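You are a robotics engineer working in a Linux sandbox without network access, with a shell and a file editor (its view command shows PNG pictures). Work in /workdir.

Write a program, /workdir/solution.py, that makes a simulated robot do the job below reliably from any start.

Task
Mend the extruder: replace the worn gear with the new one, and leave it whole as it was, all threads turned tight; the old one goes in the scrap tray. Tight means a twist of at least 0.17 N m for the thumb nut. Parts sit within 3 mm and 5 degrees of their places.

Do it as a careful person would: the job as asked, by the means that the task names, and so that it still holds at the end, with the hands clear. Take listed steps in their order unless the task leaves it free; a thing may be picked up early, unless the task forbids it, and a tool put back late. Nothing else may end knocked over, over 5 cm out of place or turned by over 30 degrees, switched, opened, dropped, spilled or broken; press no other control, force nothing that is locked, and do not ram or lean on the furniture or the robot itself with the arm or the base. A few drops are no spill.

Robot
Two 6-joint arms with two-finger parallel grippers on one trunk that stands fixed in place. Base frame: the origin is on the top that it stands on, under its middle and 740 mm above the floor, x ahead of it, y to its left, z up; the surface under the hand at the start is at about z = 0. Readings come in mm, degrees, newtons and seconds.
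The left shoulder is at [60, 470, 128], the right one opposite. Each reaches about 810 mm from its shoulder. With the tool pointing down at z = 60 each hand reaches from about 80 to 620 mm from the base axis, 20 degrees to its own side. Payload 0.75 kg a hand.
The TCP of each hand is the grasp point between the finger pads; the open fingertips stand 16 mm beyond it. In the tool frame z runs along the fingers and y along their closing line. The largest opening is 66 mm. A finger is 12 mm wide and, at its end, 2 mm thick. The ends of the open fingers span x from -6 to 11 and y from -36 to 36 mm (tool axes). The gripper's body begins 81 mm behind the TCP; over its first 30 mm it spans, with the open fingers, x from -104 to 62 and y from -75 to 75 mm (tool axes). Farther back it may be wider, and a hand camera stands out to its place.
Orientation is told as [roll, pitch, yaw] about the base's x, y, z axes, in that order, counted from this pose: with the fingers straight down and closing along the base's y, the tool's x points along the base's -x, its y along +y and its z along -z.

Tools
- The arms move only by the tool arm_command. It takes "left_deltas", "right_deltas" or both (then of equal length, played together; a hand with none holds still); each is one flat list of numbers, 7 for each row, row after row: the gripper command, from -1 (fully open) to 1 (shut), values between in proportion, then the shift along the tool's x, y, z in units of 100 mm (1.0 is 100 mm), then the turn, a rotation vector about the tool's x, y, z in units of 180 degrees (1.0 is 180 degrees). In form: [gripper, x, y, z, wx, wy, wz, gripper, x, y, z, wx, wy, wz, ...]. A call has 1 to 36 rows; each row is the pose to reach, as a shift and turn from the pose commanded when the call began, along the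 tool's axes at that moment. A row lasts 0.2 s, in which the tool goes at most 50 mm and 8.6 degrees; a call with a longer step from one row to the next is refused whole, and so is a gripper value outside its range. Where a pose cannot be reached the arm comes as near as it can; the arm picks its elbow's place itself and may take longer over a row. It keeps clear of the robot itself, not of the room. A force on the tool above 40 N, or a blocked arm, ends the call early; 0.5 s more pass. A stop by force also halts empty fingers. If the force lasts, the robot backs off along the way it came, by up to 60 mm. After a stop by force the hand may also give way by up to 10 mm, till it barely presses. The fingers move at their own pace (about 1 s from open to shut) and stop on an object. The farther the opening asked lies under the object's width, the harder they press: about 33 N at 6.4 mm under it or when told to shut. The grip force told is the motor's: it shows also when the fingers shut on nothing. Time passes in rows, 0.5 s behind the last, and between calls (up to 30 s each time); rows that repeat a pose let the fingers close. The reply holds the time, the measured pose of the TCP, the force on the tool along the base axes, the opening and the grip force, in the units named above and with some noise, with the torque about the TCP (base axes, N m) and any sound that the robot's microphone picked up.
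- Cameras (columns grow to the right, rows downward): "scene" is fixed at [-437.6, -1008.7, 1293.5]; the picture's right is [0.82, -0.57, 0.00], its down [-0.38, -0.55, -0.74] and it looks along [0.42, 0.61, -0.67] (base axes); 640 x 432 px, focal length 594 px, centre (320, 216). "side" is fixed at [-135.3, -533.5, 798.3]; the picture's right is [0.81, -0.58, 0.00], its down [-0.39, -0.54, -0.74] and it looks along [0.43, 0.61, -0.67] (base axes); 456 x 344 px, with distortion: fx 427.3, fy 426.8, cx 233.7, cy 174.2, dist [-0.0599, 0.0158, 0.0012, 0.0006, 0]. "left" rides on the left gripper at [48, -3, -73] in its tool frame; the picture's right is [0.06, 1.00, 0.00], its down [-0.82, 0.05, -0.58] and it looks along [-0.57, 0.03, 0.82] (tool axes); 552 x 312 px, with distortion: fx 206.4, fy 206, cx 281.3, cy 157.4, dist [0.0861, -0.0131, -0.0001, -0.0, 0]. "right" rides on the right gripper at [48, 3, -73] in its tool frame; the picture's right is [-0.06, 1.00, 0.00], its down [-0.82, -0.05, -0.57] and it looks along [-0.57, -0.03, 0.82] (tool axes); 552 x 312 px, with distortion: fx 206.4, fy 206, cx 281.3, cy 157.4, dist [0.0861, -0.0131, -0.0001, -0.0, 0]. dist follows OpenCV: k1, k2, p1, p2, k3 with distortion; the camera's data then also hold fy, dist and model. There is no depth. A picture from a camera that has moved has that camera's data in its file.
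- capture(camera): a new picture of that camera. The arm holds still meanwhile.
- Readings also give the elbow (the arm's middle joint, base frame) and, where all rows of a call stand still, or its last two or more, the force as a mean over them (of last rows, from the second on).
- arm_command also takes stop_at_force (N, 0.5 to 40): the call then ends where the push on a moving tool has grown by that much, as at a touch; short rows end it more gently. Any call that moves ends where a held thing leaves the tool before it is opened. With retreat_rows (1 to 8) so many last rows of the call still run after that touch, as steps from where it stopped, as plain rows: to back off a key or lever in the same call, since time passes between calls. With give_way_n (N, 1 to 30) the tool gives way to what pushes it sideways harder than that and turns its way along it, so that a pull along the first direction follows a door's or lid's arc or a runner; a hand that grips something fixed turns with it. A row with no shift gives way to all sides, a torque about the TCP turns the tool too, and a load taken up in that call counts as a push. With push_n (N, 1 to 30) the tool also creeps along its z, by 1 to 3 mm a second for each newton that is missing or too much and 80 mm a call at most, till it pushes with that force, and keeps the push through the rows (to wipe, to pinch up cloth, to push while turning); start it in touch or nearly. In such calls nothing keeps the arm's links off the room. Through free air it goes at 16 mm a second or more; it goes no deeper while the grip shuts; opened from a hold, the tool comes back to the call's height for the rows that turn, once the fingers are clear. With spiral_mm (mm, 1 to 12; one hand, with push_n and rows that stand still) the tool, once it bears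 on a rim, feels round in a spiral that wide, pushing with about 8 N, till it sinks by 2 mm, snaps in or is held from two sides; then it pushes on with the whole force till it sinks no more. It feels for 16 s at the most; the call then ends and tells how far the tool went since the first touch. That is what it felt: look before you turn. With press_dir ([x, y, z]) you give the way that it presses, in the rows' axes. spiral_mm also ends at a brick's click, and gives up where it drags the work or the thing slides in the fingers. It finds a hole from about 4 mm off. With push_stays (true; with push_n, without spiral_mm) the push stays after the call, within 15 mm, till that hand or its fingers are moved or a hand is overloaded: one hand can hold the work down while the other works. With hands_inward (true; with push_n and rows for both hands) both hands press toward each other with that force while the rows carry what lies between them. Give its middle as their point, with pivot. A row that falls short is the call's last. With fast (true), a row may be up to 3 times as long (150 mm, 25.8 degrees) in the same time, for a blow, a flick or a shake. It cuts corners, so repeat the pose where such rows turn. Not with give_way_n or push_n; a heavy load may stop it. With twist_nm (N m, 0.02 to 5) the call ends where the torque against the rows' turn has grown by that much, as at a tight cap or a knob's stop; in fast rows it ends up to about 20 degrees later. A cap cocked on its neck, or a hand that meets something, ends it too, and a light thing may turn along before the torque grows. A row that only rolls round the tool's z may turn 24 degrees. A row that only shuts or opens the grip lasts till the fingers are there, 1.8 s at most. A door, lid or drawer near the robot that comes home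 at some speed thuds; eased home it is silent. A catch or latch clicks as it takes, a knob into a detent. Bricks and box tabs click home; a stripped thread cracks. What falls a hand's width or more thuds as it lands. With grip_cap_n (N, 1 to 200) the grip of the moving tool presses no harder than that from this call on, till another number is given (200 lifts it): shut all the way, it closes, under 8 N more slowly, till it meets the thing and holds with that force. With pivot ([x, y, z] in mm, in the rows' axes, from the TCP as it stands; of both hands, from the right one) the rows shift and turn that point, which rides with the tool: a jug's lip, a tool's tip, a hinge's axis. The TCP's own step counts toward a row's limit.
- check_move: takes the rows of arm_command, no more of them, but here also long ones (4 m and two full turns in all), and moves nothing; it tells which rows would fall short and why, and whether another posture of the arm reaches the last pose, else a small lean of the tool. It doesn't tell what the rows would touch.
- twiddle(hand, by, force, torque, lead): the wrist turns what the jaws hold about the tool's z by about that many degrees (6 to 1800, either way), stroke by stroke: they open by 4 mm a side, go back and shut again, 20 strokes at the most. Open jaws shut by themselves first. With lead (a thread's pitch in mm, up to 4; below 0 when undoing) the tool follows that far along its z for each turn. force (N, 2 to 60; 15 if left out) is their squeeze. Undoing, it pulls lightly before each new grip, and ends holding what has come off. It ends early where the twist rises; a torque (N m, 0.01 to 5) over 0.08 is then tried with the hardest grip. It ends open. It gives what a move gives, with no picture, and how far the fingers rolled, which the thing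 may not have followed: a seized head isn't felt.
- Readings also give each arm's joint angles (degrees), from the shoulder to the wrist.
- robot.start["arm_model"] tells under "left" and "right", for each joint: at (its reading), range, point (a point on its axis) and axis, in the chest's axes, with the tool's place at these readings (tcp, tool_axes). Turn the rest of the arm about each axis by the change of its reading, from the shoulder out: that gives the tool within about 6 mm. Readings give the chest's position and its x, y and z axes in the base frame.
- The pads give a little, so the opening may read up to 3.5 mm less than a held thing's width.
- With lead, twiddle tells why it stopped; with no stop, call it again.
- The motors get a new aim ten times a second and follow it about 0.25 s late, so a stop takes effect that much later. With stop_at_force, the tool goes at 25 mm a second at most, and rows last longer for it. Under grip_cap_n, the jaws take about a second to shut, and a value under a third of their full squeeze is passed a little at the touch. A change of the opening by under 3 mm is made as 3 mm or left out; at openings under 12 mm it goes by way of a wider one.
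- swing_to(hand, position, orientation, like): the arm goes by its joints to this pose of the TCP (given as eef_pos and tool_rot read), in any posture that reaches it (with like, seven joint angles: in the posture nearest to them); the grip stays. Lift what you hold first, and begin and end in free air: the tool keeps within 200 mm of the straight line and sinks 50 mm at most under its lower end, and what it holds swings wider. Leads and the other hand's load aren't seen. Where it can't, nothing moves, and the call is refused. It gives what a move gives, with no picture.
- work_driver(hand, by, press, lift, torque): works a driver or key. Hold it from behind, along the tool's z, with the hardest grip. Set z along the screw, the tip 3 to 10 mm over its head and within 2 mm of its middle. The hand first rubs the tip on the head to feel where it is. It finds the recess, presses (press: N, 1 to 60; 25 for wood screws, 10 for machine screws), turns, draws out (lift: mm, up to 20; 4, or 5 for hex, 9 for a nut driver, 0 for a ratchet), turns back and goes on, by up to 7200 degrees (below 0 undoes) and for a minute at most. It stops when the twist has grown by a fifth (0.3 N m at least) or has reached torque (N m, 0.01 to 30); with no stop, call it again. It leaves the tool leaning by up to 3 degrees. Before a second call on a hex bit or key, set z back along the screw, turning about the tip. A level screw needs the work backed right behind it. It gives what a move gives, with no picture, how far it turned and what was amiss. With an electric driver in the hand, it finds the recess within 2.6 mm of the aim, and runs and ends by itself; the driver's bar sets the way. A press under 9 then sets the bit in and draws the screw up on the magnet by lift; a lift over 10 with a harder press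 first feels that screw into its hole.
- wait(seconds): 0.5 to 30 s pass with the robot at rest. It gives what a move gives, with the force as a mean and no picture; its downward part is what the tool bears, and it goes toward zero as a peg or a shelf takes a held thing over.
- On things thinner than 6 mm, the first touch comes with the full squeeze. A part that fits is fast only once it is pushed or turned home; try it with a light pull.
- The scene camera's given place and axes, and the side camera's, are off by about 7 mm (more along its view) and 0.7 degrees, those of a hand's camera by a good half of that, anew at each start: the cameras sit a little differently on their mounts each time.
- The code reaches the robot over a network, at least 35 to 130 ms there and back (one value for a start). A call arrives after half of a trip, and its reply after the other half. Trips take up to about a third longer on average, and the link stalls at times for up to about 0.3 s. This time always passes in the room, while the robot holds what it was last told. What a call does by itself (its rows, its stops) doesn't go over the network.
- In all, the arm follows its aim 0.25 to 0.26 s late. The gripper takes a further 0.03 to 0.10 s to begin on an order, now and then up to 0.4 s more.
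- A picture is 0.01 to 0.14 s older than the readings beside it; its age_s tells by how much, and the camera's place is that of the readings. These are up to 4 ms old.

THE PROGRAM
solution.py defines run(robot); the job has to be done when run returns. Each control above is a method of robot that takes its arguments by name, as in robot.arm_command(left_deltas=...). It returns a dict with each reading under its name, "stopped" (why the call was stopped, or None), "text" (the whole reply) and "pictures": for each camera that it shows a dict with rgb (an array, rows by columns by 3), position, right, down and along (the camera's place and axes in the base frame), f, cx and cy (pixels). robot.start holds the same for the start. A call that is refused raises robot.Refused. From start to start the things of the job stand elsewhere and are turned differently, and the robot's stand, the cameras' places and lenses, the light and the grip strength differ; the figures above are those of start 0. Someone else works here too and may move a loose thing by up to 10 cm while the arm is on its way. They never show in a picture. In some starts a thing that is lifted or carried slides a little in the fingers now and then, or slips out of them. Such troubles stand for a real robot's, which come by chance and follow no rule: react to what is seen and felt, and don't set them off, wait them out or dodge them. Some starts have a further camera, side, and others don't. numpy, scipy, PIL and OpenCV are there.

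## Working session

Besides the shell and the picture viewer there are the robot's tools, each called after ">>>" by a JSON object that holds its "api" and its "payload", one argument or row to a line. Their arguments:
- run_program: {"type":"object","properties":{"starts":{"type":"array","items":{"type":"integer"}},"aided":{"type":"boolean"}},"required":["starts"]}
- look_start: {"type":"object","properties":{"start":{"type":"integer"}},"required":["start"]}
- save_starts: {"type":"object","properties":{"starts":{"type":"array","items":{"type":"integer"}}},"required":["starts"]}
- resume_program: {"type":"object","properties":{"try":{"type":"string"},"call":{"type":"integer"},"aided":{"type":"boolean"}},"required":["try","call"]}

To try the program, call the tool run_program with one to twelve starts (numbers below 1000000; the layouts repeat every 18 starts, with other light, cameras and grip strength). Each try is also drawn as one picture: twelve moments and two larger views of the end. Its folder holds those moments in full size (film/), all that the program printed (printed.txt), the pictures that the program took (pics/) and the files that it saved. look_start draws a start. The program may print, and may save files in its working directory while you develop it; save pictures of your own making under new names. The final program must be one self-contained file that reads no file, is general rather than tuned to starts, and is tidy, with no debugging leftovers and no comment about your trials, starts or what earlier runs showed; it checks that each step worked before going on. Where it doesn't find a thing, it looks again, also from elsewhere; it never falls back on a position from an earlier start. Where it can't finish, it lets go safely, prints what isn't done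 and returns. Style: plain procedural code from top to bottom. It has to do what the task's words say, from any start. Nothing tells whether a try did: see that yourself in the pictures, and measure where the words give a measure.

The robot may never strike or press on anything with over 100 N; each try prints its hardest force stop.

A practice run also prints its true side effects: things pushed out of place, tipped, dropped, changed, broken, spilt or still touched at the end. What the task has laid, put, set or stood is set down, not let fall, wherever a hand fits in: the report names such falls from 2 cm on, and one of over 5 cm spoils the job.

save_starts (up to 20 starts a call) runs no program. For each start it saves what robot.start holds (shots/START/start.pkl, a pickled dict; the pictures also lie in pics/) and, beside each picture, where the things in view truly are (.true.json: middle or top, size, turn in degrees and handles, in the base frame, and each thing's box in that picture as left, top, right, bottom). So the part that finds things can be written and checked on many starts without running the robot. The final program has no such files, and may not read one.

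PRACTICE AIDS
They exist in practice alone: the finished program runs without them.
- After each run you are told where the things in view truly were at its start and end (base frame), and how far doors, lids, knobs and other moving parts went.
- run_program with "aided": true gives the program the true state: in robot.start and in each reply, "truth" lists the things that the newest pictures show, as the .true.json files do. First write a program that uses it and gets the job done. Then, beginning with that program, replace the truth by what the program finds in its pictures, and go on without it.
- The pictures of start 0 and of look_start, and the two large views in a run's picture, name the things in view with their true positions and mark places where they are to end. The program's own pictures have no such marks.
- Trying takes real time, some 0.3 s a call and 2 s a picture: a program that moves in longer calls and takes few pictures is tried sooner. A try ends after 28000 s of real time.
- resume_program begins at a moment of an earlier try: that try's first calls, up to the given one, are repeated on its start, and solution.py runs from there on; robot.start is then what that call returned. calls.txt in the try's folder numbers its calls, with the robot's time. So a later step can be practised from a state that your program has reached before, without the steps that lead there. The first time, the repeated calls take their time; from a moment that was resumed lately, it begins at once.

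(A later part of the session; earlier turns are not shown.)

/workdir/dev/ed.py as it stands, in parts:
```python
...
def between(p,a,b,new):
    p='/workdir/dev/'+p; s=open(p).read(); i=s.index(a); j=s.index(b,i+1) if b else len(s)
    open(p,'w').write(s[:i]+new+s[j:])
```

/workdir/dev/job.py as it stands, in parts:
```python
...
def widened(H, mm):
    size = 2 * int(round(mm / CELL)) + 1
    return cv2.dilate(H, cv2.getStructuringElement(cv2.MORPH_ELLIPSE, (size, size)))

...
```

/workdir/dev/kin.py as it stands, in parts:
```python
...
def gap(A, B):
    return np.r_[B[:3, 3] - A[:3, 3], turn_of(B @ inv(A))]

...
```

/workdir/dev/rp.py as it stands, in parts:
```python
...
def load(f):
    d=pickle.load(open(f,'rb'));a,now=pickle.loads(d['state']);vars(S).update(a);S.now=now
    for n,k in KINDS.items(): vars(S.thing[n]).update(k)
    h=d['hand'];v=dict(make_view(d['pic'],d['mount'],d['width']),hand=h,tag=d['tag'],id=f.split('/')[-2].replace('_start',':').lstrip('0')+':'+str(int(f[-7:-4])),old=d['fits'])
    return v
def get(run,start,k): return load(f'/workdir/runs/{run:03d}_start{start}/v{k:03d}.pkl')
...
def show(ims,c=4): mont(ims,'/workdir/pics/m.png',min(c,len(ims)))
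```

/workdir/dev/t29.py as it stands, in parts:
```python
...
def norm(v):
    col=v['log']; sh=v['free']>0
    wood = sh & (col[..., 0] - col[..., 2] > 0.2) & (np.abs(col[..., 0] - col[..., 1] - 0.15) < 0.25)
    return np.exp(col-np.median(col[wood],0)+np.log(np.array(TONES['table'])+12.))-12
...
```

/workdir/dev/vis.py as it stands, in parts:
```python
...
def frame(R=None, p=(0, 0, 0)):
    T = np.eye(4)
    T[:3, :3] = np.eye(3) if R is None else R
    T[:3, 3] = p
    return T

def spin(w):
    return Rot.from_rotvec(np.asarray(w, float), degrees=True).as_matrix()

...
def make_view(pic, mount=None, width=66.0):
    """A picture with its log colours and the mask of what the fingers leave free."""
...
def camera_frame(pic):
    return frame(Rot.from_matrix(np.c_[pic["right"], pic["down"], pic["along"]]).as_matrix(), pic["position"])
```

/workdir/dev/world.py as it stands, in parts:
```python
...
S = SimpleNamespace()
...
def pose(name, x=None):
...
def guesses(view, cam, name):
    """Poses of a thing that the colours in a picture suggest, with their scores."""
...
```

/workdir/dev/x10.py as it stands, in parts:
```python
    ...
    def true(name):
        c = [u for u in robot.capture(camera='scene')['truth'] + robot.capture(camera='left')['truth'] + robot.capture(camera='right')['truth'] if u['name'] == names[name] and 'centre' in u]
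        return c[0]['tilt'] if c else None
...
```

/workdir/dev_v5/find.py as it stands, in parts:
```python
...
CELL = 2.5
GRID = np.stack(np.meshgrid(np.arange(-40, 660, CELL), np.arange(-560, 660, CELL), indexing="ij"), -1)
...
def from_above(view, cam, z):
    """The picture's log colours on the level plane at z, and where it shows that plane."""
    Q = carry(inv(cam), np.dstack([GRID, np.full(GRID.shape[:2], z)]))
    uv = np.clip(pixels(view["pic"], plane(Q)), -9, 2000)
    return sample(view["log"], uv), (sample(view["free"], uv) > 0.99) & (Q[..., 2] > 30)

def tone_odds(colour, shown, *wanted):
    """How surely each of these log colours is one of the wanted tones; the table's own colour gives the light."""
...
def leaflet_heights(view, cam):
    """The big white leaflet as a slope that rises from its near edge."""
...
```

```bash
cd /workdir; cat dev/find.py; cat dev/rp.py; cat dev/ed.py; cat dev/final.py; cat dev/build.sh; cat dev/summ.sh; cat dev/hooks.py
```

```text
# ---------------------------------------------------------------- finding things by colour

CELL = 2.5
GRID = np.stack(np.meshgrid(np.arange(-40, 660, CELL), np.arange(-560, 660, CELL), indexing="ij"), -1)
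PALETTE = ("table", "orange", "red", "green", "blue", "brass", "white", "tray", "brown", "base", "black")
COLOUR_AXES = np.array([[1, -1, 0], [0, 1, -1], [0.2, 0.2, 0.2]]).T

def cell(xy):
    index = np.clip(np.round((xy - GRID[0, 0]) / CELL).astype(int), 0, np.array(GRID.shape[:2]) - 1)
    return index[..., 0], index[..., 1]

def from_above(view, cam, z):
    """The picture's log colours on the level plane at z, and where it shows that plane."""
    Q = carry(inv(cam), np.dstack([GRID, np.full(GRID.shape[:2], z)]))
    uv = np.clip(pixels(view["pic"], plane(Q)), -9, 2000)
    return sample(view["log"], uv), (sample(view["free"], uv) > 0.99) & (Q[..., 2] > 30)

def tone_odds(colour, shown, *wanted):
    """How surely each of these log colours is one of the wanted tones; the table's own colour gives the light."""
    wood = shown & (colour[..., 0] - colour[..., 2] > 0.2) & (np.abs(colour[..., 0] - colour[..., 1] - 0.15) < 0.25)
    if wood.sum() < 200:
        return np.zeros(shown.shape)
    names = list(dict.fromkeys(PALETTE + wanted))
    tones = np.log(np.array([TONES[t] for t in names]) + 12.0)
    colour = (colour[shown] - np.median(colour[wood], 0) + tones[0]) @ COLOUR_AXES
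    apart = ((colour[:, None] - tones @ COLOUR_AXES) ** 2).sum(2)
    odds = np.exp((apart.min(1, keepdims=True) - apart) / 0.02)
    sure = np.zeros(shown.shape)
    sure[shown] = odds[:, np.isin(names, wanted)].sum(1) / odds.sum(1)
    return sure

def spots(view, cam, shape, floor, period, count=3):
    """Where the picture has a top face of this colour and size: (score, pose), the best first, either way round."""
    top = [s for s in shape if s["tone"] == shape[0]["tone"]]
    colour, shown = from_above(view, cam, floor + top[0]["z"][1])
    sure = tone_odds(colour, shown, top[0]["tone"])
    n = int((np.linalg.norm(np.abs(top[0]["c"]) + top[0]["h"]) + top[0]["r"] + 25) / CELL)
    cells = CELL * np.stack(np.meshgrid(*[np.arange(-n, n + 1)] * 2, indexing="ij"), -1)
    yaws, scores = np.arange(0, max(period, 1), 7.5), []
    for yaw in yaws:
        face = np.any([inside(s, cells @ spin([0, 0, yaw])[:2, :2]) for s in top], 0).astype(np.float32)
        away = cv2.distanceTransform((1 - face).astype(np.uint8), cv2.DIST_L2, 3) * CELL
        ring = ((away > 7) & (away < 20)).astype(np.float32)
        scores.append(cv2.filter2D(sure - 0.3 * (shown - sure), -1, face / face.sum())
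                      - cv2.filter2D(sure, -1, ring / ring.sum()))
    best, yaw, found = np.max(scores, 0), yaws[np.argmax(scores, 0)], []
    for _ in range(count):
        i = np.unravel_index(best.argmax(), best.shape)
        found.append((best[i], flat(*GRID[i], floor, yaw[i])))
        if period == 360:
            found.append((best[i], found[-1][1] @ flat(*2 * top[0]["c"], 0, 180)))
        best[np.linalg.norm(GRID - GRID[i], axis=2) < CELL * n] = -1
    return found

def leaflet_heights(view, cam):
    """The big white leaflet as a slope that rises from its near edge."""
    white = (tone_odds(*from_above(view, cam, 0), "white") > 0.5).astype(np.uint8)
    _, label, stats, _ = cv2.connectedComponentsWithStats(cv2.morphologyEx(white, cv2.MORPH_CLOSE, np.ones((5, 5))))
    big = (stats[:, cv2.CC_STAT_AREA] * CELL ** 2 > 4000)[label] & (white > 0)
    hull = np.zeros_like(white)
    if big.any():
        cv2.fillConvexPoly(hull, cv2.convexHull(cv2.findNonZero(big.astype(np.uint8))), 1)
    return np.minimum(2 * CELL * np.maximum.accumulate(hull, 0).cumsum(0), 270)
import sys,glob,pickle;sys.path.insert(0,'/workdir/dev')
from mont import mont
for _f in ('vis','kin','parts','find','world','arm','job','lying'): exec(open(f'/workdir/dev/{_f}.py').read())
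np.set_printoptions(suppress=True,linewidth=200,precision=2)
def note(view,name,fit,ok,prior): view.setdefault('fits',[]).append(dict(fit,name=name,ok=ok,d=change(prior,fit['T'],middle(name))))
def log(*a): print(*a)
def files(run,start='*'): return sorted(glob.glob(f'/workdir/runs/{run:03d}_start{start}/v*.pkl'))
def load(f):
    d=pickle.load(open(f,'rb'));a,now=pickle.loads(d['state']);vars(S).update(a);S.now=now
    for n,k in KINDS.items(): vars(S.thing[n]).update(k)
    h=d['hand'];v=dict(make_view(d['pic'],d['mount'],d['width']),hand=h,tag=d['tag'],id=f.split('/')[-2].replace('_start',':').lstrip('0')+':'+str(int(f[-7:-4])),old=d['fits'])
    return v
def get(run,start,k): return load(f'/workdir/runs/{run:03d}_start{start}/v{k:03d}.pkl')
def draw(v,scale=2,crop=(170,30,400,200),fits=None):
    im=cv2.resize(np.ascontiguousarray((255*(v['rgb']/255)**.75).astype(np.uint8)[...,::-1]),None,fx=scale,fy=scale,interpolation=cv2.INTER_CUBIC)
    for f in (v.get('fits',[]) if fits is None else fits):
        if 'e' in f:
            for p,h in zip(pixels(v['pic'],plane(carry(f['T'],f['e']['P']))),f['hit']): cv2.circle(im,tuple(np.round(((p+.5)*scale-.5)*8).astype(int).tolist()),9,(255,255,0) if h else (255,0,255),-1,cv2.LINE_AA,3)
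    if crop: im=np.ascontiguousarray(im[int(crop[1]*scale):int(crop[3]*scale),int(crop[0]*scale):int(crop[2]*scale)])
    cv2.putText(im,v['id']+' '+v['tag'],(3,14),0,.5,(0,255,255),1);return im
def show(ims,c=4): mont(ims,'/workdir/pics/m.png',min(c,len(ims)))
def sub(p,a,b,n=1):
    p='/workdir/dev/'+p; s=open(p).read(); assert s.count(a)>=1,(p,a)
    if n==1: assert s.count(a)==1,(p,a,s.count(a))
    open(p,'w').write(s.replace(a,b))
def between(p,a,b,new):
    p='/workdir/dev/'+p; s=open(p).read(); i=s.index(a); j=s.index(b,i+1) if b else len(s)
    open(p,'w').write(s[:i]+new+s[j:])
import re,ast
src='\n\n'.join(open(f'/workdir/dev/{f}.py').read().strip('\n') for f in ('vis','kin','parts','find','world','lying','arm','job'))+'\n'
src=src.replace('evidence(snap(hand), name)','evidence(look(hand), name)').replace(', e=e, hit=hit)',')')
out=[l for l in src.split('\n') if not re.match(r'\s*(if text != .*: )?(log|note|trace|checkpoint|snap)\(',l)]
src='\n'.join(out)
src=re.sub(r'\n\n+(?=(def |class |# -----))',r'\n\n\n',src)
src=re.sub(r'(# -----[^\n]*\n(?:#[^\n]*\n)*)\n+',r'\1\n',src)
lines=src.split('\n');res=[];infn=False
for l in lines:
    if l and not l[0].isspace() and not l.startswith((')','}')):
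        if infn and res[-1]=='' and res[-2]!='': res.append('')
        infn=l.startswith(('def ','class '))
    res.append(l)
src='\n'.join(res)
assert not re.search(r'(?<![\w."])(log|note|trace|checkpoint|snap|truth)\(',src)
tree=ast.parse(src)
names=[n.id for n in ast.walk(tree) if isinstance(n,ast.Name) and isinstance(n.ctx,ast.Load)]
defs=[n.name for n in tree.body if isinstance(n,(ast.FunctionDef,ast.ClassDef))]+[t.id for n in tree.body if isinstance(n,ast.Assign) for T in n.targets for t in ast.walk(T) if isinstance(t,ast.Name)]
print('unused',[d for d in defs if d not in names and d!='run'],'dups',[d for d in set(defs) if defs.count(d)>1])
import builtins
for fn in tree.body:
    if isinstance(fn,ast.FunctionDef):
        st={n.id for n in ast.walk(fn) if isinstance(n,ast.Name) and isinstance(n.ctx,ast.Store)}|{a.arg for n in ast.walk(fn) if isinstance(n,ast.arguments) for a in n.args+n.kwonlyargs+[x for x in (n.vararg,n.kwarg) if x]}|{n.name for n in ast.walk(fn) if isinstance(n,(ast.FunctionDef,ast.ExceptHandler)) and n is not fn and n.name}
        ld={n.id for n in ast.walk(fn) if isinstance(n,ast.Name) and isinstance(n.ctx,ast.Load)}
        if st-ld-{'_'}: print(fn.name,'unused',st-ld-{'_'})
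        un=ld-st-set(defs)-set(dir(builtins))-{'np','cv2','Rot','gaussian_filter1d','SimpleNamespace'}
        if un: print(fn.name,'UNDEFINED',un)
print('long',[(k+1,len(l)) for k,l in enumerate(src.split('\n')) if len(l)>120])
open('/workdir/solution.py','w').write(src);print(len(src.split('\n')),'lines')
#!/bin/bash
cd /workdir; cat dev/vis.py dev/kin.py dev/parts.py dev/find.py dev/world.py dev/lying.py dev/arm.py dev/hooks.py "$@" > solution.py; python3 -m py_compile solution.py
#!/bin/bash
for d in /workdir/runs/$1_start*; do echo "${d##*/}: $(grep -E '!!|felt|stalled' $d/log.txt | sed -e 's/^ *//; s/felt //; s/0\./\./g; s/, / /g; s/the //g' | tr '\n' ';' | cut -c1-${2:-600})"; done
import pickle as _pk, base64 as _b64, zlib as _zl
_n = [0]; _log = []; _truth = {}
np.set_printoptions(suppress=True, linewidth=220, precision=1)
def log(*a):
    if not _log: _log.append(open('log.txt', 'w'))
    print(*a, file=_log[0], flush=True)
def trace(hand, kw, r):
    t = tips(hand)
    if S.thing['extruder'].state == 'loose': t = carry(inv(pose('extruder')), t)
    extra = [l for l in r['text'].split('\n') if not l.startswith(('left_', 'right_', 'time', 'chest', 'left joints', 'right joints'))]
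    log(f"{r['time']:.1f} {hand[0]}", t, 'F', np.array(r[hand + '_wrist_force']), 'Mz', r[hand + '_moment'][2], 'q6 %.0f' % S.arm[hand].q[5], 'w', r[hand + '_width'], kw or '', r['stopped'] or '', extra or '')
def _state():
    return {k: v for k, v in vars(S).items() if k not in ('robot', 'now')}, {k: v for k, v in S.now.items() if k not in ('pictures', 'arm_model')}
def note(view, name, fit, ok, prior):
    if 'k' not in view:
        _n[0] += 1; view['k'] = _n[0]; view['fits'] = []; view['state'] = _pk.dumps(_state())
    d = change(prior, fit['T'], middle(name)) if name in S.thing else np.zeros(6)
    log(f"  v{view['k']} {name} {'ok' if ok else 'NO'} good {fit['good']:.2f} n {fit['count']} sur {fit.get('surprise', 0):.1f} d", d)
    view['fits'].append({k: (v if k != 'e' else dict(P=v['P'])) for k, v in fit.items() if k in ('T', 'e', 'hit', 'good', 'count')})
    h = view['hand']
    _pk.dump(dict(tag=name, hand=h, pic=view['pic'], mount=S.arm[h].mount if h in S.arm else None, width=width(h) if h in S.arm else 0, fits=view['fits'], state=view['state']), open(f"v{view['k']:03d}.pkl", 'wb'))
def snap(hand, tag='snap'):
    v = look(hand); note(v, tag, dict(T=np.eye(4), good=0, count=0), True, np.eye(4)); return v
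def checkpoint(label):
    log('==', label, S.now['time']); _pk.dump(_state(), open(f'state_{label}.pkl', 'wb'))
def restore(robot, blob):
    a, now = _pk.loads(_zl.decompress(_b64.b64decode(blob))); vars(S).update(a); S.robot = robot; S.now = dict(now); S.now.update(robot.start); read_joints()
def truth(hand='scene'):
    r = S.robot.capture(camera=hand)
    out = {t['name'] + ('2' if t['name'] == 'thumb nut' and sum(u['name'] == 'thumb nut' for u in r['truth'][:i]) else ''): t for i, t in enumerate(r.get('truth', [])) if 'centre' in t}
    log('   truth', [(n, t['centre'], t['yaw'], t['tilt']) for n, t in out.items() if 'leaflet' not in n and 'tray' not in n])
    return out
```

```bash
cd /workdir; ls runs | sed 's/_start.*//' | sort | uniq -c | tail -12; ls runs/037_start43 | head; ls runs/037_start43/pics | head -12; ls shots | tr '\n' ' '; ls shots/0 shots/0/pics; python3 -c "
import json,glob
for f in sorted(glob.glob('shots/*/pics/*scene*.true.json'),key=lambda f:int(f.split('/')[1])):
    j=json.load(open(f)); j=j if isinstance(j,list) else j.get('things',j)
    print(f.split('/')[1],[(t['name'],t.get('centre',t.get('middle')),t.get('size'),t.get('yaw')) for t in j if 'leaf' in t['name'] or t['name']=='extruder'])
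"
```

```text
     12 027
      8 028
     12 029
      1 030
      1 031
      1 032
      1 033
      1 034
      1 035
      1 036
     12 037
      6 038
calls.txt
film
film.png
pics
printed.txt
solution.py
000_left.json
000_left.png
000_right.json
000_right.png
000_scene.json
000_scene.png
000_side.json
000_side.png
005_scene.json
005_scene.png
006_side.json
006_side.png
0 1 10 11 12 13 14 15 16 17 2 3 4 5 6 7 8 9 shots/0:
pics
start.pkl

shots/0/pics:
000_left.json
000_left.png
000_left.true.json
000_right.json
000_right.png
000_right.true.json
000_scene.json
000_scene.png
000_scene.true.json
000_side.json
000_side.png
000_side.true.json
0 [('extruder', [242.0, 126.0, 50.0], [180.0, 104.0, 100.0], -50.0), ('extruder leaflet', [579.0, 141.0, 133.0], [420.0, 193.0, 265.0], -95.0)]
1 [('extruder', [205.0, 118.0, 50.0], [180.0, 104.0, 100.0], -139.0), ('extruder leaflet', [531.0, 39.0, 133.0], [420.0, 193.0, 265.0], -93.0)]
2 [('extruder', [359.0, 84.0, 50.0], [180.0, 104.0, 100.0], -85.0), ('extruder leaflet', [610.0, 79.0, 133.0], [420.0, 193.0, 265.0], -87.0)]
3 [('extruder', [220.0, 105.0, 50.0], [180.0, 104.0, 100.0], -51.0), ('extruder leaflet', [510.0, -35.0, 133.0], [420.0, 193.0, 265.0], -91.0)]
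4 [('extruder', [310.0, 65.0, 50.0], [180.0, 104.0, 100.0], -103.0), ('extruder leaflet', [605.0, 193.0, 133.0], [420.0, 193.0, 265.0], -91.0)]
5 [('extruder', [263.0, 50.0, 50.0], [180.0, 104.0, 100.0], -132.0), ('extruder leaflet', [526.0, 47.0, 133.0], [420.0, 193.0, 265.0], -87.0)]
6 [('extruder', [305.0, 138.0, 50.0], [180.0, 104.0, 100.0], -51.0), ('extruder leaflet', [565.0, 147.0, 133.0], [420.0, 193.0, 265.0], -94.0)]
7 [('extruder', [269.0, 99.0, 50.0], [180.0, 104.0, 100.0], -94.0), ('extruder leaflet', [463.0, 48.0, 133.0], [420.0, 193.0, 265.0], -86.0)]
8 [('extruder', [350.0, 105.0, 50.0], [180.0, 104.0, 100.0], -124.0), ('extruder leaflet', [599.0, 121.0, 133.0], [420.0, 193.0, 265.0], -93.0)]
9 [('extruder', [248.0, 138.0, 50.0], [180.0, 104.0, 100.0], -85.0), ('extruder leaflet', [588.0, 142.0, 133.0], [420.0, 193.0, 265.0], -98.0)]
10 [('extruder', [221.0, 178.0, 50.0], [180.0, 104.0, 100.0], -105.0), ('spool stand leaflet', [525.0, -815.0, 173.0], [420.0, 193.0, 265.0], -90.0), ('extruder leaflet', [513.0, 223.0, 133.0], [420.0, 193.0, 265.0], -86.0)]
11 [('extruder', [241.0, 30.0, 50.0], [180.0, 104.0, 100.0], -70.0), ('extruder leaflet', [605.0, 28.0, 133.0], [420.0, 193.0, 265.0], -87.0)]
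12 [('extruder', [332.0, 81.0, 50.0], [180.0, 104.0, 100.0], -141.0), ('extruder leaflet', [566.0, -17.0, 133.0], [420.0, 193.0, 265.0], -95.0)]
13 [('extruder', [322.0, 142.0, 50.0], [180.0, 104.0, 100.0], -122.0), ('extruder leaflet', [545.0, 170.0, 133.0], [420.0, 193.0, 265.0], -87.0)]
14 [('extruder', [304.0, -51.0, 50.0], [180.0, 104.0, 100.0], -78.0), ('extruder leaflet', [553.0, 65.0, 133.0], [420.0, 193.0, 265.0], -91.0)]
15 [('extruder', [312.0, 22.0, 50.0], [180.0, 104.0, 100.0], -85.0), ('extruder leaflet', [588.0, 148.0, 133.0], [420.0, 193.0, 265.0], -91.0)]
16 [('extruder', [209.0, 209.0, 50.0], [180.0, 104.0, 100.0], -85.0), ('spool stand leaflet', [525.0, -815.0, 173.0], [420.0, 193.0, 265.0], -90.0), ('extruder leaflet', [515.0, 63.0, 133.0], [420.0, 193.0, 265.0], -92.0)]
17 [('extruder', [302.0, 88.0, 50.0], [180.0, 104.0, 100.0], -155.0), ('extruder leaflet', [552.0, 44.0, 133.0], [420.0, 193.0, 265.0], -95.0)]
```

```bash
cd /workdir/dev; cat > t36.py <<'EOF'
from rp import *
import json,os
LEAF={}
for k in range(18):
    j=json.load(open(f'/workdir/shots/{k}/pics/000_scene.true.json')); j=j if isinstance(j,list) else j.get('things',j)
    LEAF[k]=[(t.get('centre',t.get('middle')),t['yaw']) for t in j if t['name']=='extruder leaflet'][0]
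def pics(run,start):
    out=[]
    for f in sorted(glob.glob(f'/workdir/runs/{run:03d}_start{start}/pics/*_s*.png'))[:4]:
        j=json.load(open(f[:-4]+'.json')); j['rgb']=cv2.imread(f)[...,::-1]; out.append((f.split('/')[-1][:-4],j))
    return out
def trueH(start):
    c,yaw=LEAF[start%18]; xy=(GRID-np.array(c[:2]))@spin([0,0,yaw])[:2,:2]
    return np.where((np.abs(xy[...,0])<210)&(np.abs(xy[...,1])<96),(xy[...,1]+96)*265/193,0)
CASES=[(21,s) for s in range(18)]+[(22,s) for s in range(18,30)]+[(29,s) for s in range(30,42)]+[(37,s) for s in range(42,54)]
CASES=[c for c in CASES if os.path.isdir(f'/workdir/runs/{c[0]:03d}_start{c[1]}')]
def score(H,start):
    T=trueH(start); near=GRID[...,0]<560
    miss=((T>15)&(T<120)&(widened(H.astype(np.float32),15)==0)&near).sum()*CELL**2/100
    extra=((H>0)&(widened(np.maximum.accumulate(T,0).astype(np.float32),25)==0)&(GRID[...,0]<480)).sum()*CELL**2/100
    return int(miss),int(extra)
if __name__=='__main__':
    for run,start in CASES:
        o=[]
        for n,p in pics(run,start):
            o.append((n[2:7],score(leaflet_heights(make_view(p),camera_frame(p)),start)))
        print(start,' '.join(f'{n}:{m}/{e}' for n,(m,e) in o))
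EOF
time python3 t36.py
```

```text
6 0_sce:121/0 0_sid:0/0 4_sce:0/0 5_sid:0/0
7 0_sce:71/19 0_sid:0/14 5_sce:0/30 6_sid:0/14
8 0_sce:0/0 0_sid:8/0 5_sce:0/0 6_sid:0/0
9 0_sce:10/0 0_sid:0/0 5_sce:147/0 6_sid:0/0
10 0_sce:87/0 0_sid:0/1 5_sce:84/0 6_sid:141/0
11 0_sce:23/0 0_sid:0/0 4_sce:21/0 5_sid:1/0
12 0_sce:158/0 0_sid:35/0 4_sce:36/0 5_sid:0/0
13 0_sce:8/0 0_sid:0/0 4_sce:0/0 5_sid:0/0
14 0_sce:0/0 0_sid:0/4 4_sce:0/0 5_sid:0/4
15 0_sce:91/0 0_sid:0/0 4_sce:0/0 5_sid:0/0
16 0_sce:3/2 0_sid:0/8 6_sce:2/2 7_sid:42/8
17 0_sce:0/0 0_sid:200/0 4_sce:128/0 5_sid:0/0
18 0_sce:36/0 0_sid:3/0 5_sce:0/0 6_sid:0/0
19 0_sce:0/0 0_sid:0/0 5_sce:0/0 6_sid:7/0
20 0_sce:79/0 0_sid:0/0 4_sce:1/0 5_sid:13/0
21 0_sce:58/0 0_sid:0/0 5_sce:0/0 6_sid:9/0
22 0_sce:33/0 0_sid:47/0 4_sce:1/0 5_sid:5/0
23 0_sce:0/8 0_sid:19/0 4_sce:22/9 5_sid:12/0
24 0_sce:54/0 0_sid:59/0 4_sce:0/0 5_sid:0/0
25 0_sce:7/62 0_sid:0/49 5_sce:0/79 6_sid:0/50
26 0_sce:49/0 0_sid:8/0 5_sce:0/0 6_sid:0/0
27 0_sce:45/0 0_sid:85/0 6_sce:69/0 7_sid:0/0
28 0_sce:0/7 0_sid:0/1 5_sce:0/7 6_sid:0/1
29 0_sce:0/0 0_sid:19/0 4_sce:0/0 5_sid:12/0
30 0_sce:0/0 0_sid:8/0 4_sce:0/0 5_sid:0/0
31 0_sce:0/3 0_sid:0/0 5_sce:2/3 6_sid:144/0
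32 0_sce:11/10 0_sid:0/0 5_sce:0/10 6_sid:0/0
33 0_sce:0/0 0_sid:21/0 4_sce:0/0 5_sid:0/0
34 0_sce:3/3 0_sid:23/8 5_sce:83/3 6_sid:88/8
35 0_sce:0/0 0_sid:0/0 4_sce:0/0 5_sid:84/0
36 0_sce:0/0 0_sid:12/0 5_sce:0/0 6_sid:48/0
37 0_sce:19/8 0_sid:5/0 4_sce:56/8 5_sid:0/0
38 0_sce:0/0 0_sid:0/0 5_sce:34/0 6_sid:0/0
39 0_sce:76/0 0_sid:0/0 5_sce:40/1 6_sid:0/0
40 0_sce:10/0 0_sid:49/0 4_sce:7/0 5_sid:0/0
41 0_sce:44/0 0_sid:54/0 4_sce:33/0 5_sid:67/0
42 0_sce:60/0 0_sid:0/0 4_sce:1/0 5_sid:0/0
43 0_sce:0/39 0_sid:148/2416 5_sce:0/39 6_sid:157/20
44 0_sce:31/0 0_sid:0/2274 5_sce:0/0 6_sid:0/0
45 0_sce:43/0 0_sid:0/0 5_sce:0/0 6_sid:0/0
46 0_sce:0/0 0_sid:0/0 5_sce:0/0 6_sid:0/0
47 0_sce:75/0 0_sid:0/0 4_sce:44/0 5_sid:0/0
48 0_sce:25/0 0_sid:0/0 4_sce:23/0 5_sid:0/0
49 0_sce:0/9 0_sid:4/0 6_sce:24/10 7_sid:0/0
50 0_sce:21/7 0_sid:20/0 5_sce:19/7 6_sid:4/0
51 0_sce:0/0 0_sid:11/0 4_sce:0/0 5_sid:0/0
52 0_sce:0/1 0_sid:0/0 6_sce:40/1 7_sid:81/0
53 0_sce:71/0 0_sid:15/0 5_sce:1/0 6_sid:105/0
real	0m16.788s
user	0m30.767s
sys	0m0.402s
```

```bash
cd /workdir/dev; cat > t37.py <<'EOF'
from t36 import *
ims=[]
for run,start,k in ((37,43,1),(37,43,3),(37,44,1),(37,44,3),(22,25,2),(37,53,3)):
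    n,p=pics(run,start)[k]
    v=make_view(p);cam=camera_frame(p);col,shown=from_above(v,cam,0)
    w=tone_odds(col,shown,'white');H=leaflet_heights(v,cam)
    im=np.clip(np.exp(col)-12,0,255).astype(np.uint8)[...,::-1].copy()
    im[(w>.5)&(np.indices(w.shape).sum(0)%4==0)]=(0,0,255)
    T=trueH(start); im[(T>0)&(T<12)]=(255,0,0)
    ims+= [cv2.resize(p['rgb'][...,::-1],(488,280)),im]
show(ims,4)
EOF
python3 t37.py
```

```text
(no output)
```

View /workdir/pics/m.png

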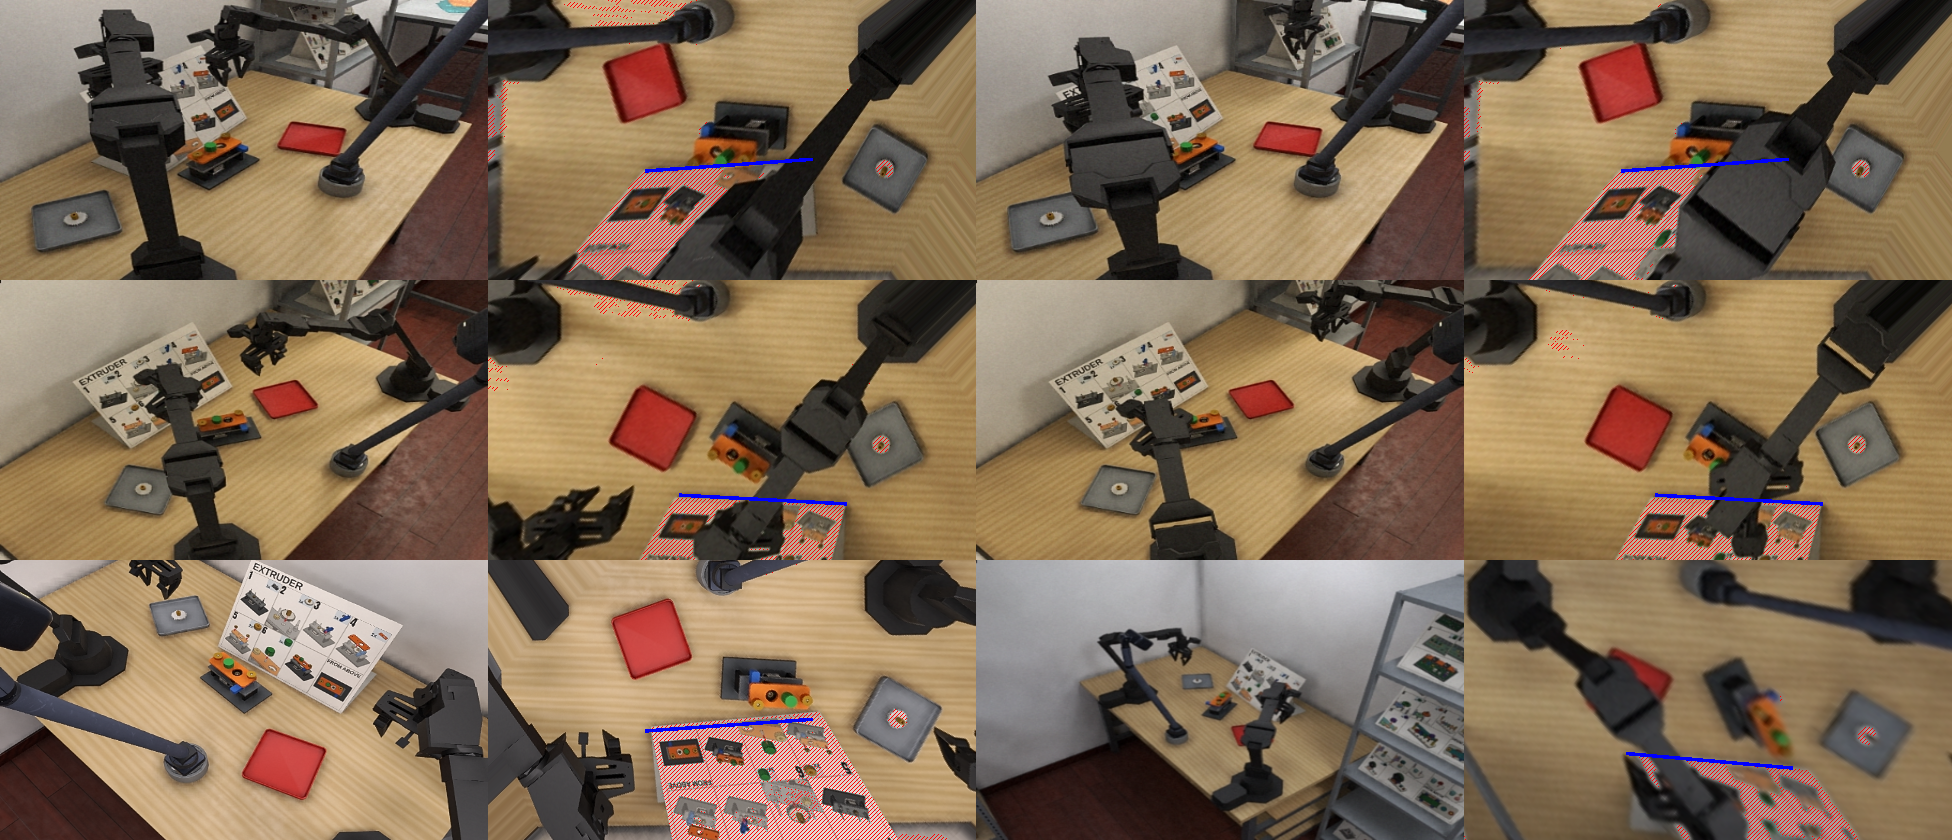

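```bash
cd /workdir/dev; python3 - <<'EOF'
from ed import *
between('find.py','def leaflet_heights',None,'''def leaflet_heights(views, beyond):
    """The big white leaflet behind the work, as a slope that rises from its near edge."""
    sheet = np.zeros(GRID.shape[:2], np.uint8)
    for view, cam in views:
        white = (tone_odds(*from_above(view, cam, 0), "white") > 0.5) & (GRID[..., 0] > beyond)
        white = cv2.morphologyEx(white.astype(np.uint8), cv2.MORPH_CLOSE, np.ones((5, 5)))
        _, label, stats, _ = cv2.connectedComponentsWithStats(cv2.morphologyEx(white, cv2.MORPH_OPEN, np.ones((5, 5))))
        sheet[(stats[:, cv2.CC_STAT_AREA] * CELL ** 2 > 4000)[label] & (label > 0)] = 1
    if sheet.any():
        cv2.fillConvexPoly(sheet, cv2.convexHull(cv2.findNonZero(sheet)), 1)
    return np.minimum(2 * CELL * np.maximum.accumulate(sheet, 0).cumsum(0), 270)
''')
between('job.py','    slopes_seen = []','    for name in ("scrap tray", "spares tray"):\n        make_sure','''    aligned = []
    for view, cam in views:
        score, T = min(guesses(view, cam, "extruder")[:2], key=lambda item: abs(gap(item[1], pose("extruder"))[5]))
        error = gap(T, pose("extruder"))[:2]
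        if score > 0.25 and np.linalg.norm(error) < 80:
            aligned.append((view, frame(p=[*error, 0]) @ cam))
    S.leaflet = leaflet_heights(aligned or views, pose("extruder")[0, 3])
''')
EOF
cat > t38.py <<'EOF'
from t36 import *
EXT={}
for k in range(18):
    j=json.load(open(f'/workdir/shots/{k}/pics/000_scene.true.json')); j=j if isinstance(j,list) else j.get('things',j)
    EXT[k]=[t.get('centre',t.get('middle')) for t in j if t['name']=='extruder'][0]
if __name__=='__main__':
  for run,start in CASES:
    V=[(make_view(p),camera_frame(p),n) for n,p in pics(run,start)]
    x=EXT[start%18][0]
    print(start,score(leaflet_heights([v[:2] for v in V],x),start),score(leaflet_heights([v[:2] for v in V if 'sce' in v[2]],x),start),end=' | ')
EOF
python3 t38.py
```

```text
6 (0, 0) (25, 0) | 7 (0, 45) (0, 30) | 8 (0, 0) (0, 0) | 9 (0, 0) (43, 0) | 10 (0, 2) (86, 0) | 11 (0, 0) (44, 0) | 12 (0, 0) (93, 0) | 13 (0, 0) (1, 0) | 14 (0, 4) (0, 0) | 15 (0, 0) (0, 0) | 16 (3, 6) (3, 2) | 17 (0, 0) (0, 0) | 18 (0, 0) (0, 0) | 19 (0, 0) (0, 0) | 20 (0, 0) (2, 0) | 21 (0, 0) (0, 0) | 22 (0, 0) (62, 0) | 23 (0, 9) (0, 9) | 24 (0, 0) (27, 0) | 25 (0, 79) (0, 79) | 26 (0, 0) (3, 0) | 27 (0, 0) (66, 0) | 28 (0, 8) (1, 7) | 29 (0, 0) (0, 0) | 30 (0, 0) (0, 0) | 31 (0, 3) (0, 3) | 32 (0, 9) (1, 9) | 33 (0, 0) (3, 0) | 34 (9, 8) (24, 0) | 35 (0, 0) (0, 0) | 36 (0, 0) (0, 0) | 37 (0, 8) (59, 8) | 38 (0, 0) (1, 0) | 39 (0, 1) (0, 1) | 40 (0, 0) (42, 0) | 41 (12, 0) (46, 0) | 42 (0, 0) (32, 0) | 43 (8, 57) (8, 36) | 44 (0, 0) (0, 0) | 45 (0, 0) (0, 0) | 46 (0, 1) (19, 0) | 47 (0, 0) (49, 0) | 48 (0, 0) (10, 0) | 49 (0, 4) (2, 4) | 50 (0, 0) (25, 0) | 51 (0, 0) (6, 0) | 52 (0, 1) (0, 1) | 53 (15, 0) (16, 0) | 
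```

```bash
cd /workdir/dev; cat world.py
```

```text
# ---------------------------------------------------------------- what is known
# One Kalman filter holds the errors of each arm's readings (joint offsets, a shift of its base, a turn of its
# camera) and the place and yaw of each thing that stands on the table.

S = SimpleNamespace()
SIDE = {"left": 1, "right": -1}
ARM_DOUBT = [0.8, 0.4, 0.4, 2.0, 2.2, 2.6, 4.5, 2.0, 1.0, 0.3, 0.3, 0.3]

def begin(robot):
    start = robot.start
    S.robot, S.now, S.chest, S.arm, S.thing = robot, dict(start), np.array(start["chest position"]), {}, {}
    for k, hand in enumerate(SIDE):
        pic, aim = start["pictures"][hand], read_tool(start, hand)
        mount = fit_mount(pic, start[hand + "_width"], inv(aim) @ camera_frame(pic))
        S.arm[hand] = SimpleNamespace(model=start["arm_model"][hand], mount=mount, aim=aim, grip=-1.0, q=None,
                                      slots=np.arange(12) + 12 * k)
    for k, (name, kind) in enumerate(KINDS.items()):
        state = "fitted" if "home" in kind and name != "new gear" else "unseen"
        S.thing[name] = SimpleNamespace(**kind, state=state, floor=0.0, play=np.eye(4), seen_by=set(), makeshift=0,
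                                        slots=np.arange(3) + 24 + 3 * k)
    S.leaflet = np.zeros(GRID.shape[:2], np.float32)
    S.x = np.zeros(24 + 3 * len(KINDS))
    S.P = np.diag(np.r_[ARM_DOUBT, ARM_DOUBT, np.ones(3 * len(KINDS))] ** 2)
    read_joints()

def read_joints():
    for hand, arm in S.arm.items():
        q = solve(arm.model, S.chest, read_tool(S.now, hand), np.array(S.now[hand + "_joint angles"])[JOINTS])
        if arm.q is not None:
            moved = np.minimum(np.abs(q - arm.q), 30)
            loosen(arm.slots[:9], np.sqrt(np.r_[moved * [1, 1, 1, 4, 4, 2] * 1e-4, [0.001 * moved[:3].sum()] * 3]))
        arm.q = q

def loosen(slots, by):
    S.P[slots, slots] += np.square(by)

def bias(hand):
    return S.x[S.arm[hand].slots[:6]]

def tool(hand, x=None):
    """Where the tool truly is, as far as the looks tell."""
    arm = S.arm[hand]
    error = (S.x if x is None else x)[arm.slots]
    return chain(arm.model, S.chest + error[6:9], arm.q + error[:6])[0]

def camera(hand, x=None):
    arm = S.arm[hand]
    return tool(hand, x) @ frame(spin((S.x if x is None else x)[arm.slots[9:]])) @ arm.mount

def pose(name, x=None):
    thing = S.thing[name]
    if thing.state in ("fitted", "perched"):
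        return home(name, x) @ thing.play
    if thing.state in SIDE:
        return tool(thing.state, x) @ thing.hold
    if thing.state == "askew":
        return pose("extruder", x) @ thing.lie
    a, b, yaw = (S.x if x is None else x)[thing.slots]
    return flat(a, b, thing.floor, yaw)

def home(name, x=None):
    return pose("extruder", x) @ flat(*S.thing[name].home)

def yaw_of(T):
    return np.degrees(np.arctan2(T[1, 0], T[0, 0]))

def lay(name, T, mm, degrees, floor=0.0):
    """Take a thing to lie about there, whatever was known of it."""
    thing = S.thing[name]
    thing.state, thing.floor, thing.seen_by = "loose", floor, set()
    S.x[thing.slots] = *T[:2, 3], yaw_of(T)
    S.P[thing.slots], S.P[:, thing.slots] = 0, 0
    loosen(thing.slots, [mm, mm, degrees])

def lose(name):
    lay(name, pose(name), 30, 30)
    S.thing[name].state = "lost"

def shape_of(name):
    """A thing's slabs; the extruder's include those of its fitted parts."""
    if name != "extruder":
        return S.thing[name].shape
    shape = list(FRAME)
    for part in S.thing.values():
        if part.state == "fitted":
            x, y, z = part.home + part.play[:3, 3]
            shape += [dict(s, c=s["c"] + [x, y], z=(s["z"][0] + z, s["z"][1] + z),
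                           holes=[(a + x, b + y, r) for a, b, r in s["holes"]],
                           edges=s["edges"] and s["tone"] not in ("brown", "hole", "black")) for s in part.shape]
    return shape

def in_view(view, name):
    """The bodies as the camera should see them, the named one first. Of other trays only the floors count."""
    back = inv(camera(view["hand"]))
    bodies = [(shape_of(name), back @ pose(name))]
    for n, thing in S.thing.items():
        if n != name and thing.state not in ("fitted", "unseen", "lost", "askew"):
            floor = [dict(thing.shape[0], z=(TRAY_FLOOR - 1, TRAY_FLOOR - 1))]
            bodies.append((floor if "tray" in n else shape_of(n), back @ pose(n)))
    return bodies

def look(hand):
    pic = S.robot.capture(camera=hand)["pictures"][hand]
    return dict(make_view(pic, S.arm[hand].mount, S.now[hand + "_width"]), hand=hand)

def middle(name):
    return np.array([0, 0, 70.0 if name == "extruder" else S.thing[name].shape[0]["z"][1]])

def model_doubt(name, T):
    """What a fit of this thing may be off by, however well its edges agree."""
    eye = inv(T)[:3, 3] - middle(name)
    size, C = S.thing[name].size, np.zeros((6, 6))
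    C[:3, :3] = 0.12 ** 2 * np.eye(3) + np.outer(eye, eye) * (0.12 / size) ** 2
    C[3:, 3:] = np.diag(np.square([200 / size ** 2, 200 / size ** 2, 4 / size]))
    return C

def slopes(hand, name, x):
    """A thing as the camera should see it, and how that changes with each entry of the filter."""
    seen = lambda y: inv(camera(hand, y)) @ pose(name, y)
    T, H = seen(x), np.zeros((6, len(x)))
    for k in np.r_[S.arm[hand].slots, S.thing[name].slots]:
        H[:, k] = change(T, seen(x + 0.01 * (np.arange(len(x)) == k)), middle(name)) / 0.01
    return T, H

def merit(fit):
    return fit["good"] * fit["count"]

def best_fit(view, name, prior, doubt, starts):
    """Fit a thing from one start after another, till its edges agree well."""
    (shape, _), *others = in_view(view, name)
    best = None
    for T in starts:
        fit = fit_body(view, [(shape, T)] + others, prior, doubt, middle(name))
        best = fit if best is None or merit(fit) > merit(best) else best
        if best["good"] > 0.8 and best["count"] >= 12:
            break
    best["ok"] = best["good"] > 0.55 and best["count"] >= 12 and best["surprise"] < 7
    note(view, name, best, best["ok"], prior)
    return best

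def match(view, name):
    """Fit a thing that stands on the table to a picture, starting from where it should be."""
    centre = middle(name)
    T, H = slopes(view["hand"], name, S.x)
    C = H @ S.P @ H.T + model_doubt(name, T)
    blur = np.sqrt(np.trace(C[:3, :3])) * view["pic"]["f"] / np.linalg.norm(carry(T, centre))
    if blur <= 2:
        return best_fit(view, name, T, C, [T])
    (shape, _), *others = in_view(view, name)
    turn = min(int(np.sqrt(C[5, 5]) * 0.8), 6) if S.thing[name].period else 0
    tilts = [(0, 0), (3, 0), (-3, 0), (0, 3), (0, -3)] if C[3, 3] + C[4, 4] > 2 and turn else [(0, 0)]
    starts = (seek_body(view, [(shape, nudge(T, np.r_[0, 0, 0, tilt, 0], centre))] + others,
                        int(min(2.5 * blur + 4, 50)), 3 * np.arange(-turn, turn + 1), centre) for tilt in tilts)
    return best_fit(view, name, T, C, starts)

def observe(view, name):
    """Learn from a picture of a thing, which may have been nudged. True if it is there, False if it plainly isn't."""
    fit, x, before = match(view, name), S.x, S.P.copy()
    if fit["good"] < 0.72 or fit["surprise"] > 3.5:
        loosen(S.thing[name].slots, [4, 4, 3])
        nudged = match(view, name)
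        if nudged["ok"] and merit(nudged) > merit(fit) * (0.95 if fit["surprise"] > 3.5 else 1.2):
            fit = nudged
        else:
            S.P = before
    if not fit["ok"]:
        return False if fit["edges"] >= 20 and (fit["good"] < 0.35 or fit["surprise"] >= 7) else None
    for _ in range(2):
        T, H = slopes(view["hand"], name, x)
        noise = model_doubt(name, T)
        K = S.P @ H.T @ np.linalg.inv(H @ S.P @ H.T + noise)
        x = S.x + K @ (change(T, fit["T"], middle(name)) + H @ (x - S.x))
    keep = np.eye(len(x)) - K @ H
    S.x, S.P = x, keep @ S.P @ keep.T + K @ (noise + fit["doubt"]) @ K.T
    S.thing[name].seen_by.add(view["hand"])
    return True

def observe_held(view, name):
    """See how a part lies in the fingers, where it may have slid or swung. Tells whether it was seen."""
    hand, part = view["hand"], S.thing[name]
    if part.makeshift:
        return False
    back = inv(camera(hand)) @ tool(hand)
    A = np.kron(np.eye(2), part.gripped[:3, :3])
    doubt = A.T @ np.diag(np.square([0.8, 0.3, 3.0, 0.4, 2.0, 0.6])) @ A
    starts = [back @ frame(p=[0, 0, slide]) @ part.hold for slide in (0, 4, 8, -4)]
    fit = best_fit(view, name, back @ part.gripped, doubt, starts)
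    if fit["ok"]:
        part.hold = inv(back) @ fit["T"]
    log('   hold', part.hold[:3, 3] - part.gripped[:3, 3], turn_of(part.hold @ inv(part.gripped)))
    return fit["ok"]

def gauge(view, name, heights):
    """See how a part sits on its pins, at about one of these heights. Tells whether it was seen there."""
    part, T = S.thing[name], inv(camera(view["hand"])) @ home(name)
    tilt = 0.5 if "nut" in name else 2.5
    doubt = np.diag(np.square([0.6, 0.6, 2.0 + np.ptp(heights), tilt, tilt, 1.0]))
    part.state = "perched"
    fit = best_fit(view, name, T @ flat(0, 0, np.mean(heights)), doubt, [T @ flat(0, 0, z) for z in heights])
    if fit["ok"]:
        part.play = inv(T) @ fit["T"]
    log('   play', part.play[:3, 3], turn_of(part.play))
    return fit["ok"]

def tray_under(T):
    """The tray in which this place lies, if any."""
    for name in ("scrap tray", "spares tray"):
        if S.thing[name].state == "loose" and np.abs(carry(inv(pose(name)), T[:3, 3])[:2]).max() < 78:
            return name

def guesses(view, cam, name):
    """Poses of a thing that the colours in a picture suggest, with their scores."""
    thing = S.thing[name]
    if name == "extruder":
        cover = S.thing["cover"]
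        if cover.state != "fitted":
            return spots(view, cam, FRAME[:1], 0, 360)
        return [(score, T @ inv(flat(*cover.home))) for score, T in spots(view, cam, cover.shape, 80, 360)]
    if "tray" in name:
        return spots(view, cam, thing.shape, 0, thing.period)
    found, others = [], [n for n, t in S.thing.items() if n != name and t.state == "loose" and "tray" not in n]
    for score, T in spots(view, cam, thing.shape, 0, thing.period, 6):
        if all(np.linalg.norm(gap(T, pose(n))[:2]) > 15 for n in others) and S.leaflet[cell(T[:2, 3])] < 20:
            found.append((score + 0.3, raised(T, TRAY_FLOOR)) if tray_under(T) else (score, T))
    return sorted(found, key=lambda item: -item[0])

def search(view, name):
    """Look for a thing in the whole of a hand's picture."""
    thing = S.thing[name]
    before, best, place = (S.x.copy(), S.P.copy(), thing.state, thing.floor), 0, None
    for score, T in guesses(view, camera(view["hand"]), name)[:6 if thing.period == 360 else 3]:
        if score > 0.2:
            lay(name, T, 8, 5, T[2, 3])
            fit = match(view, name)
            if fit["ok"] and merit(fit) > best and fit["good"] > 0.65:
                best, place = merit(fit), pose(name)
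    S.x, S.P, thing.state, thing.floor = before
    if best:
        lay(name, place, 8, 5, place[2, 3])
    return bool(best and observe(view, name))
```

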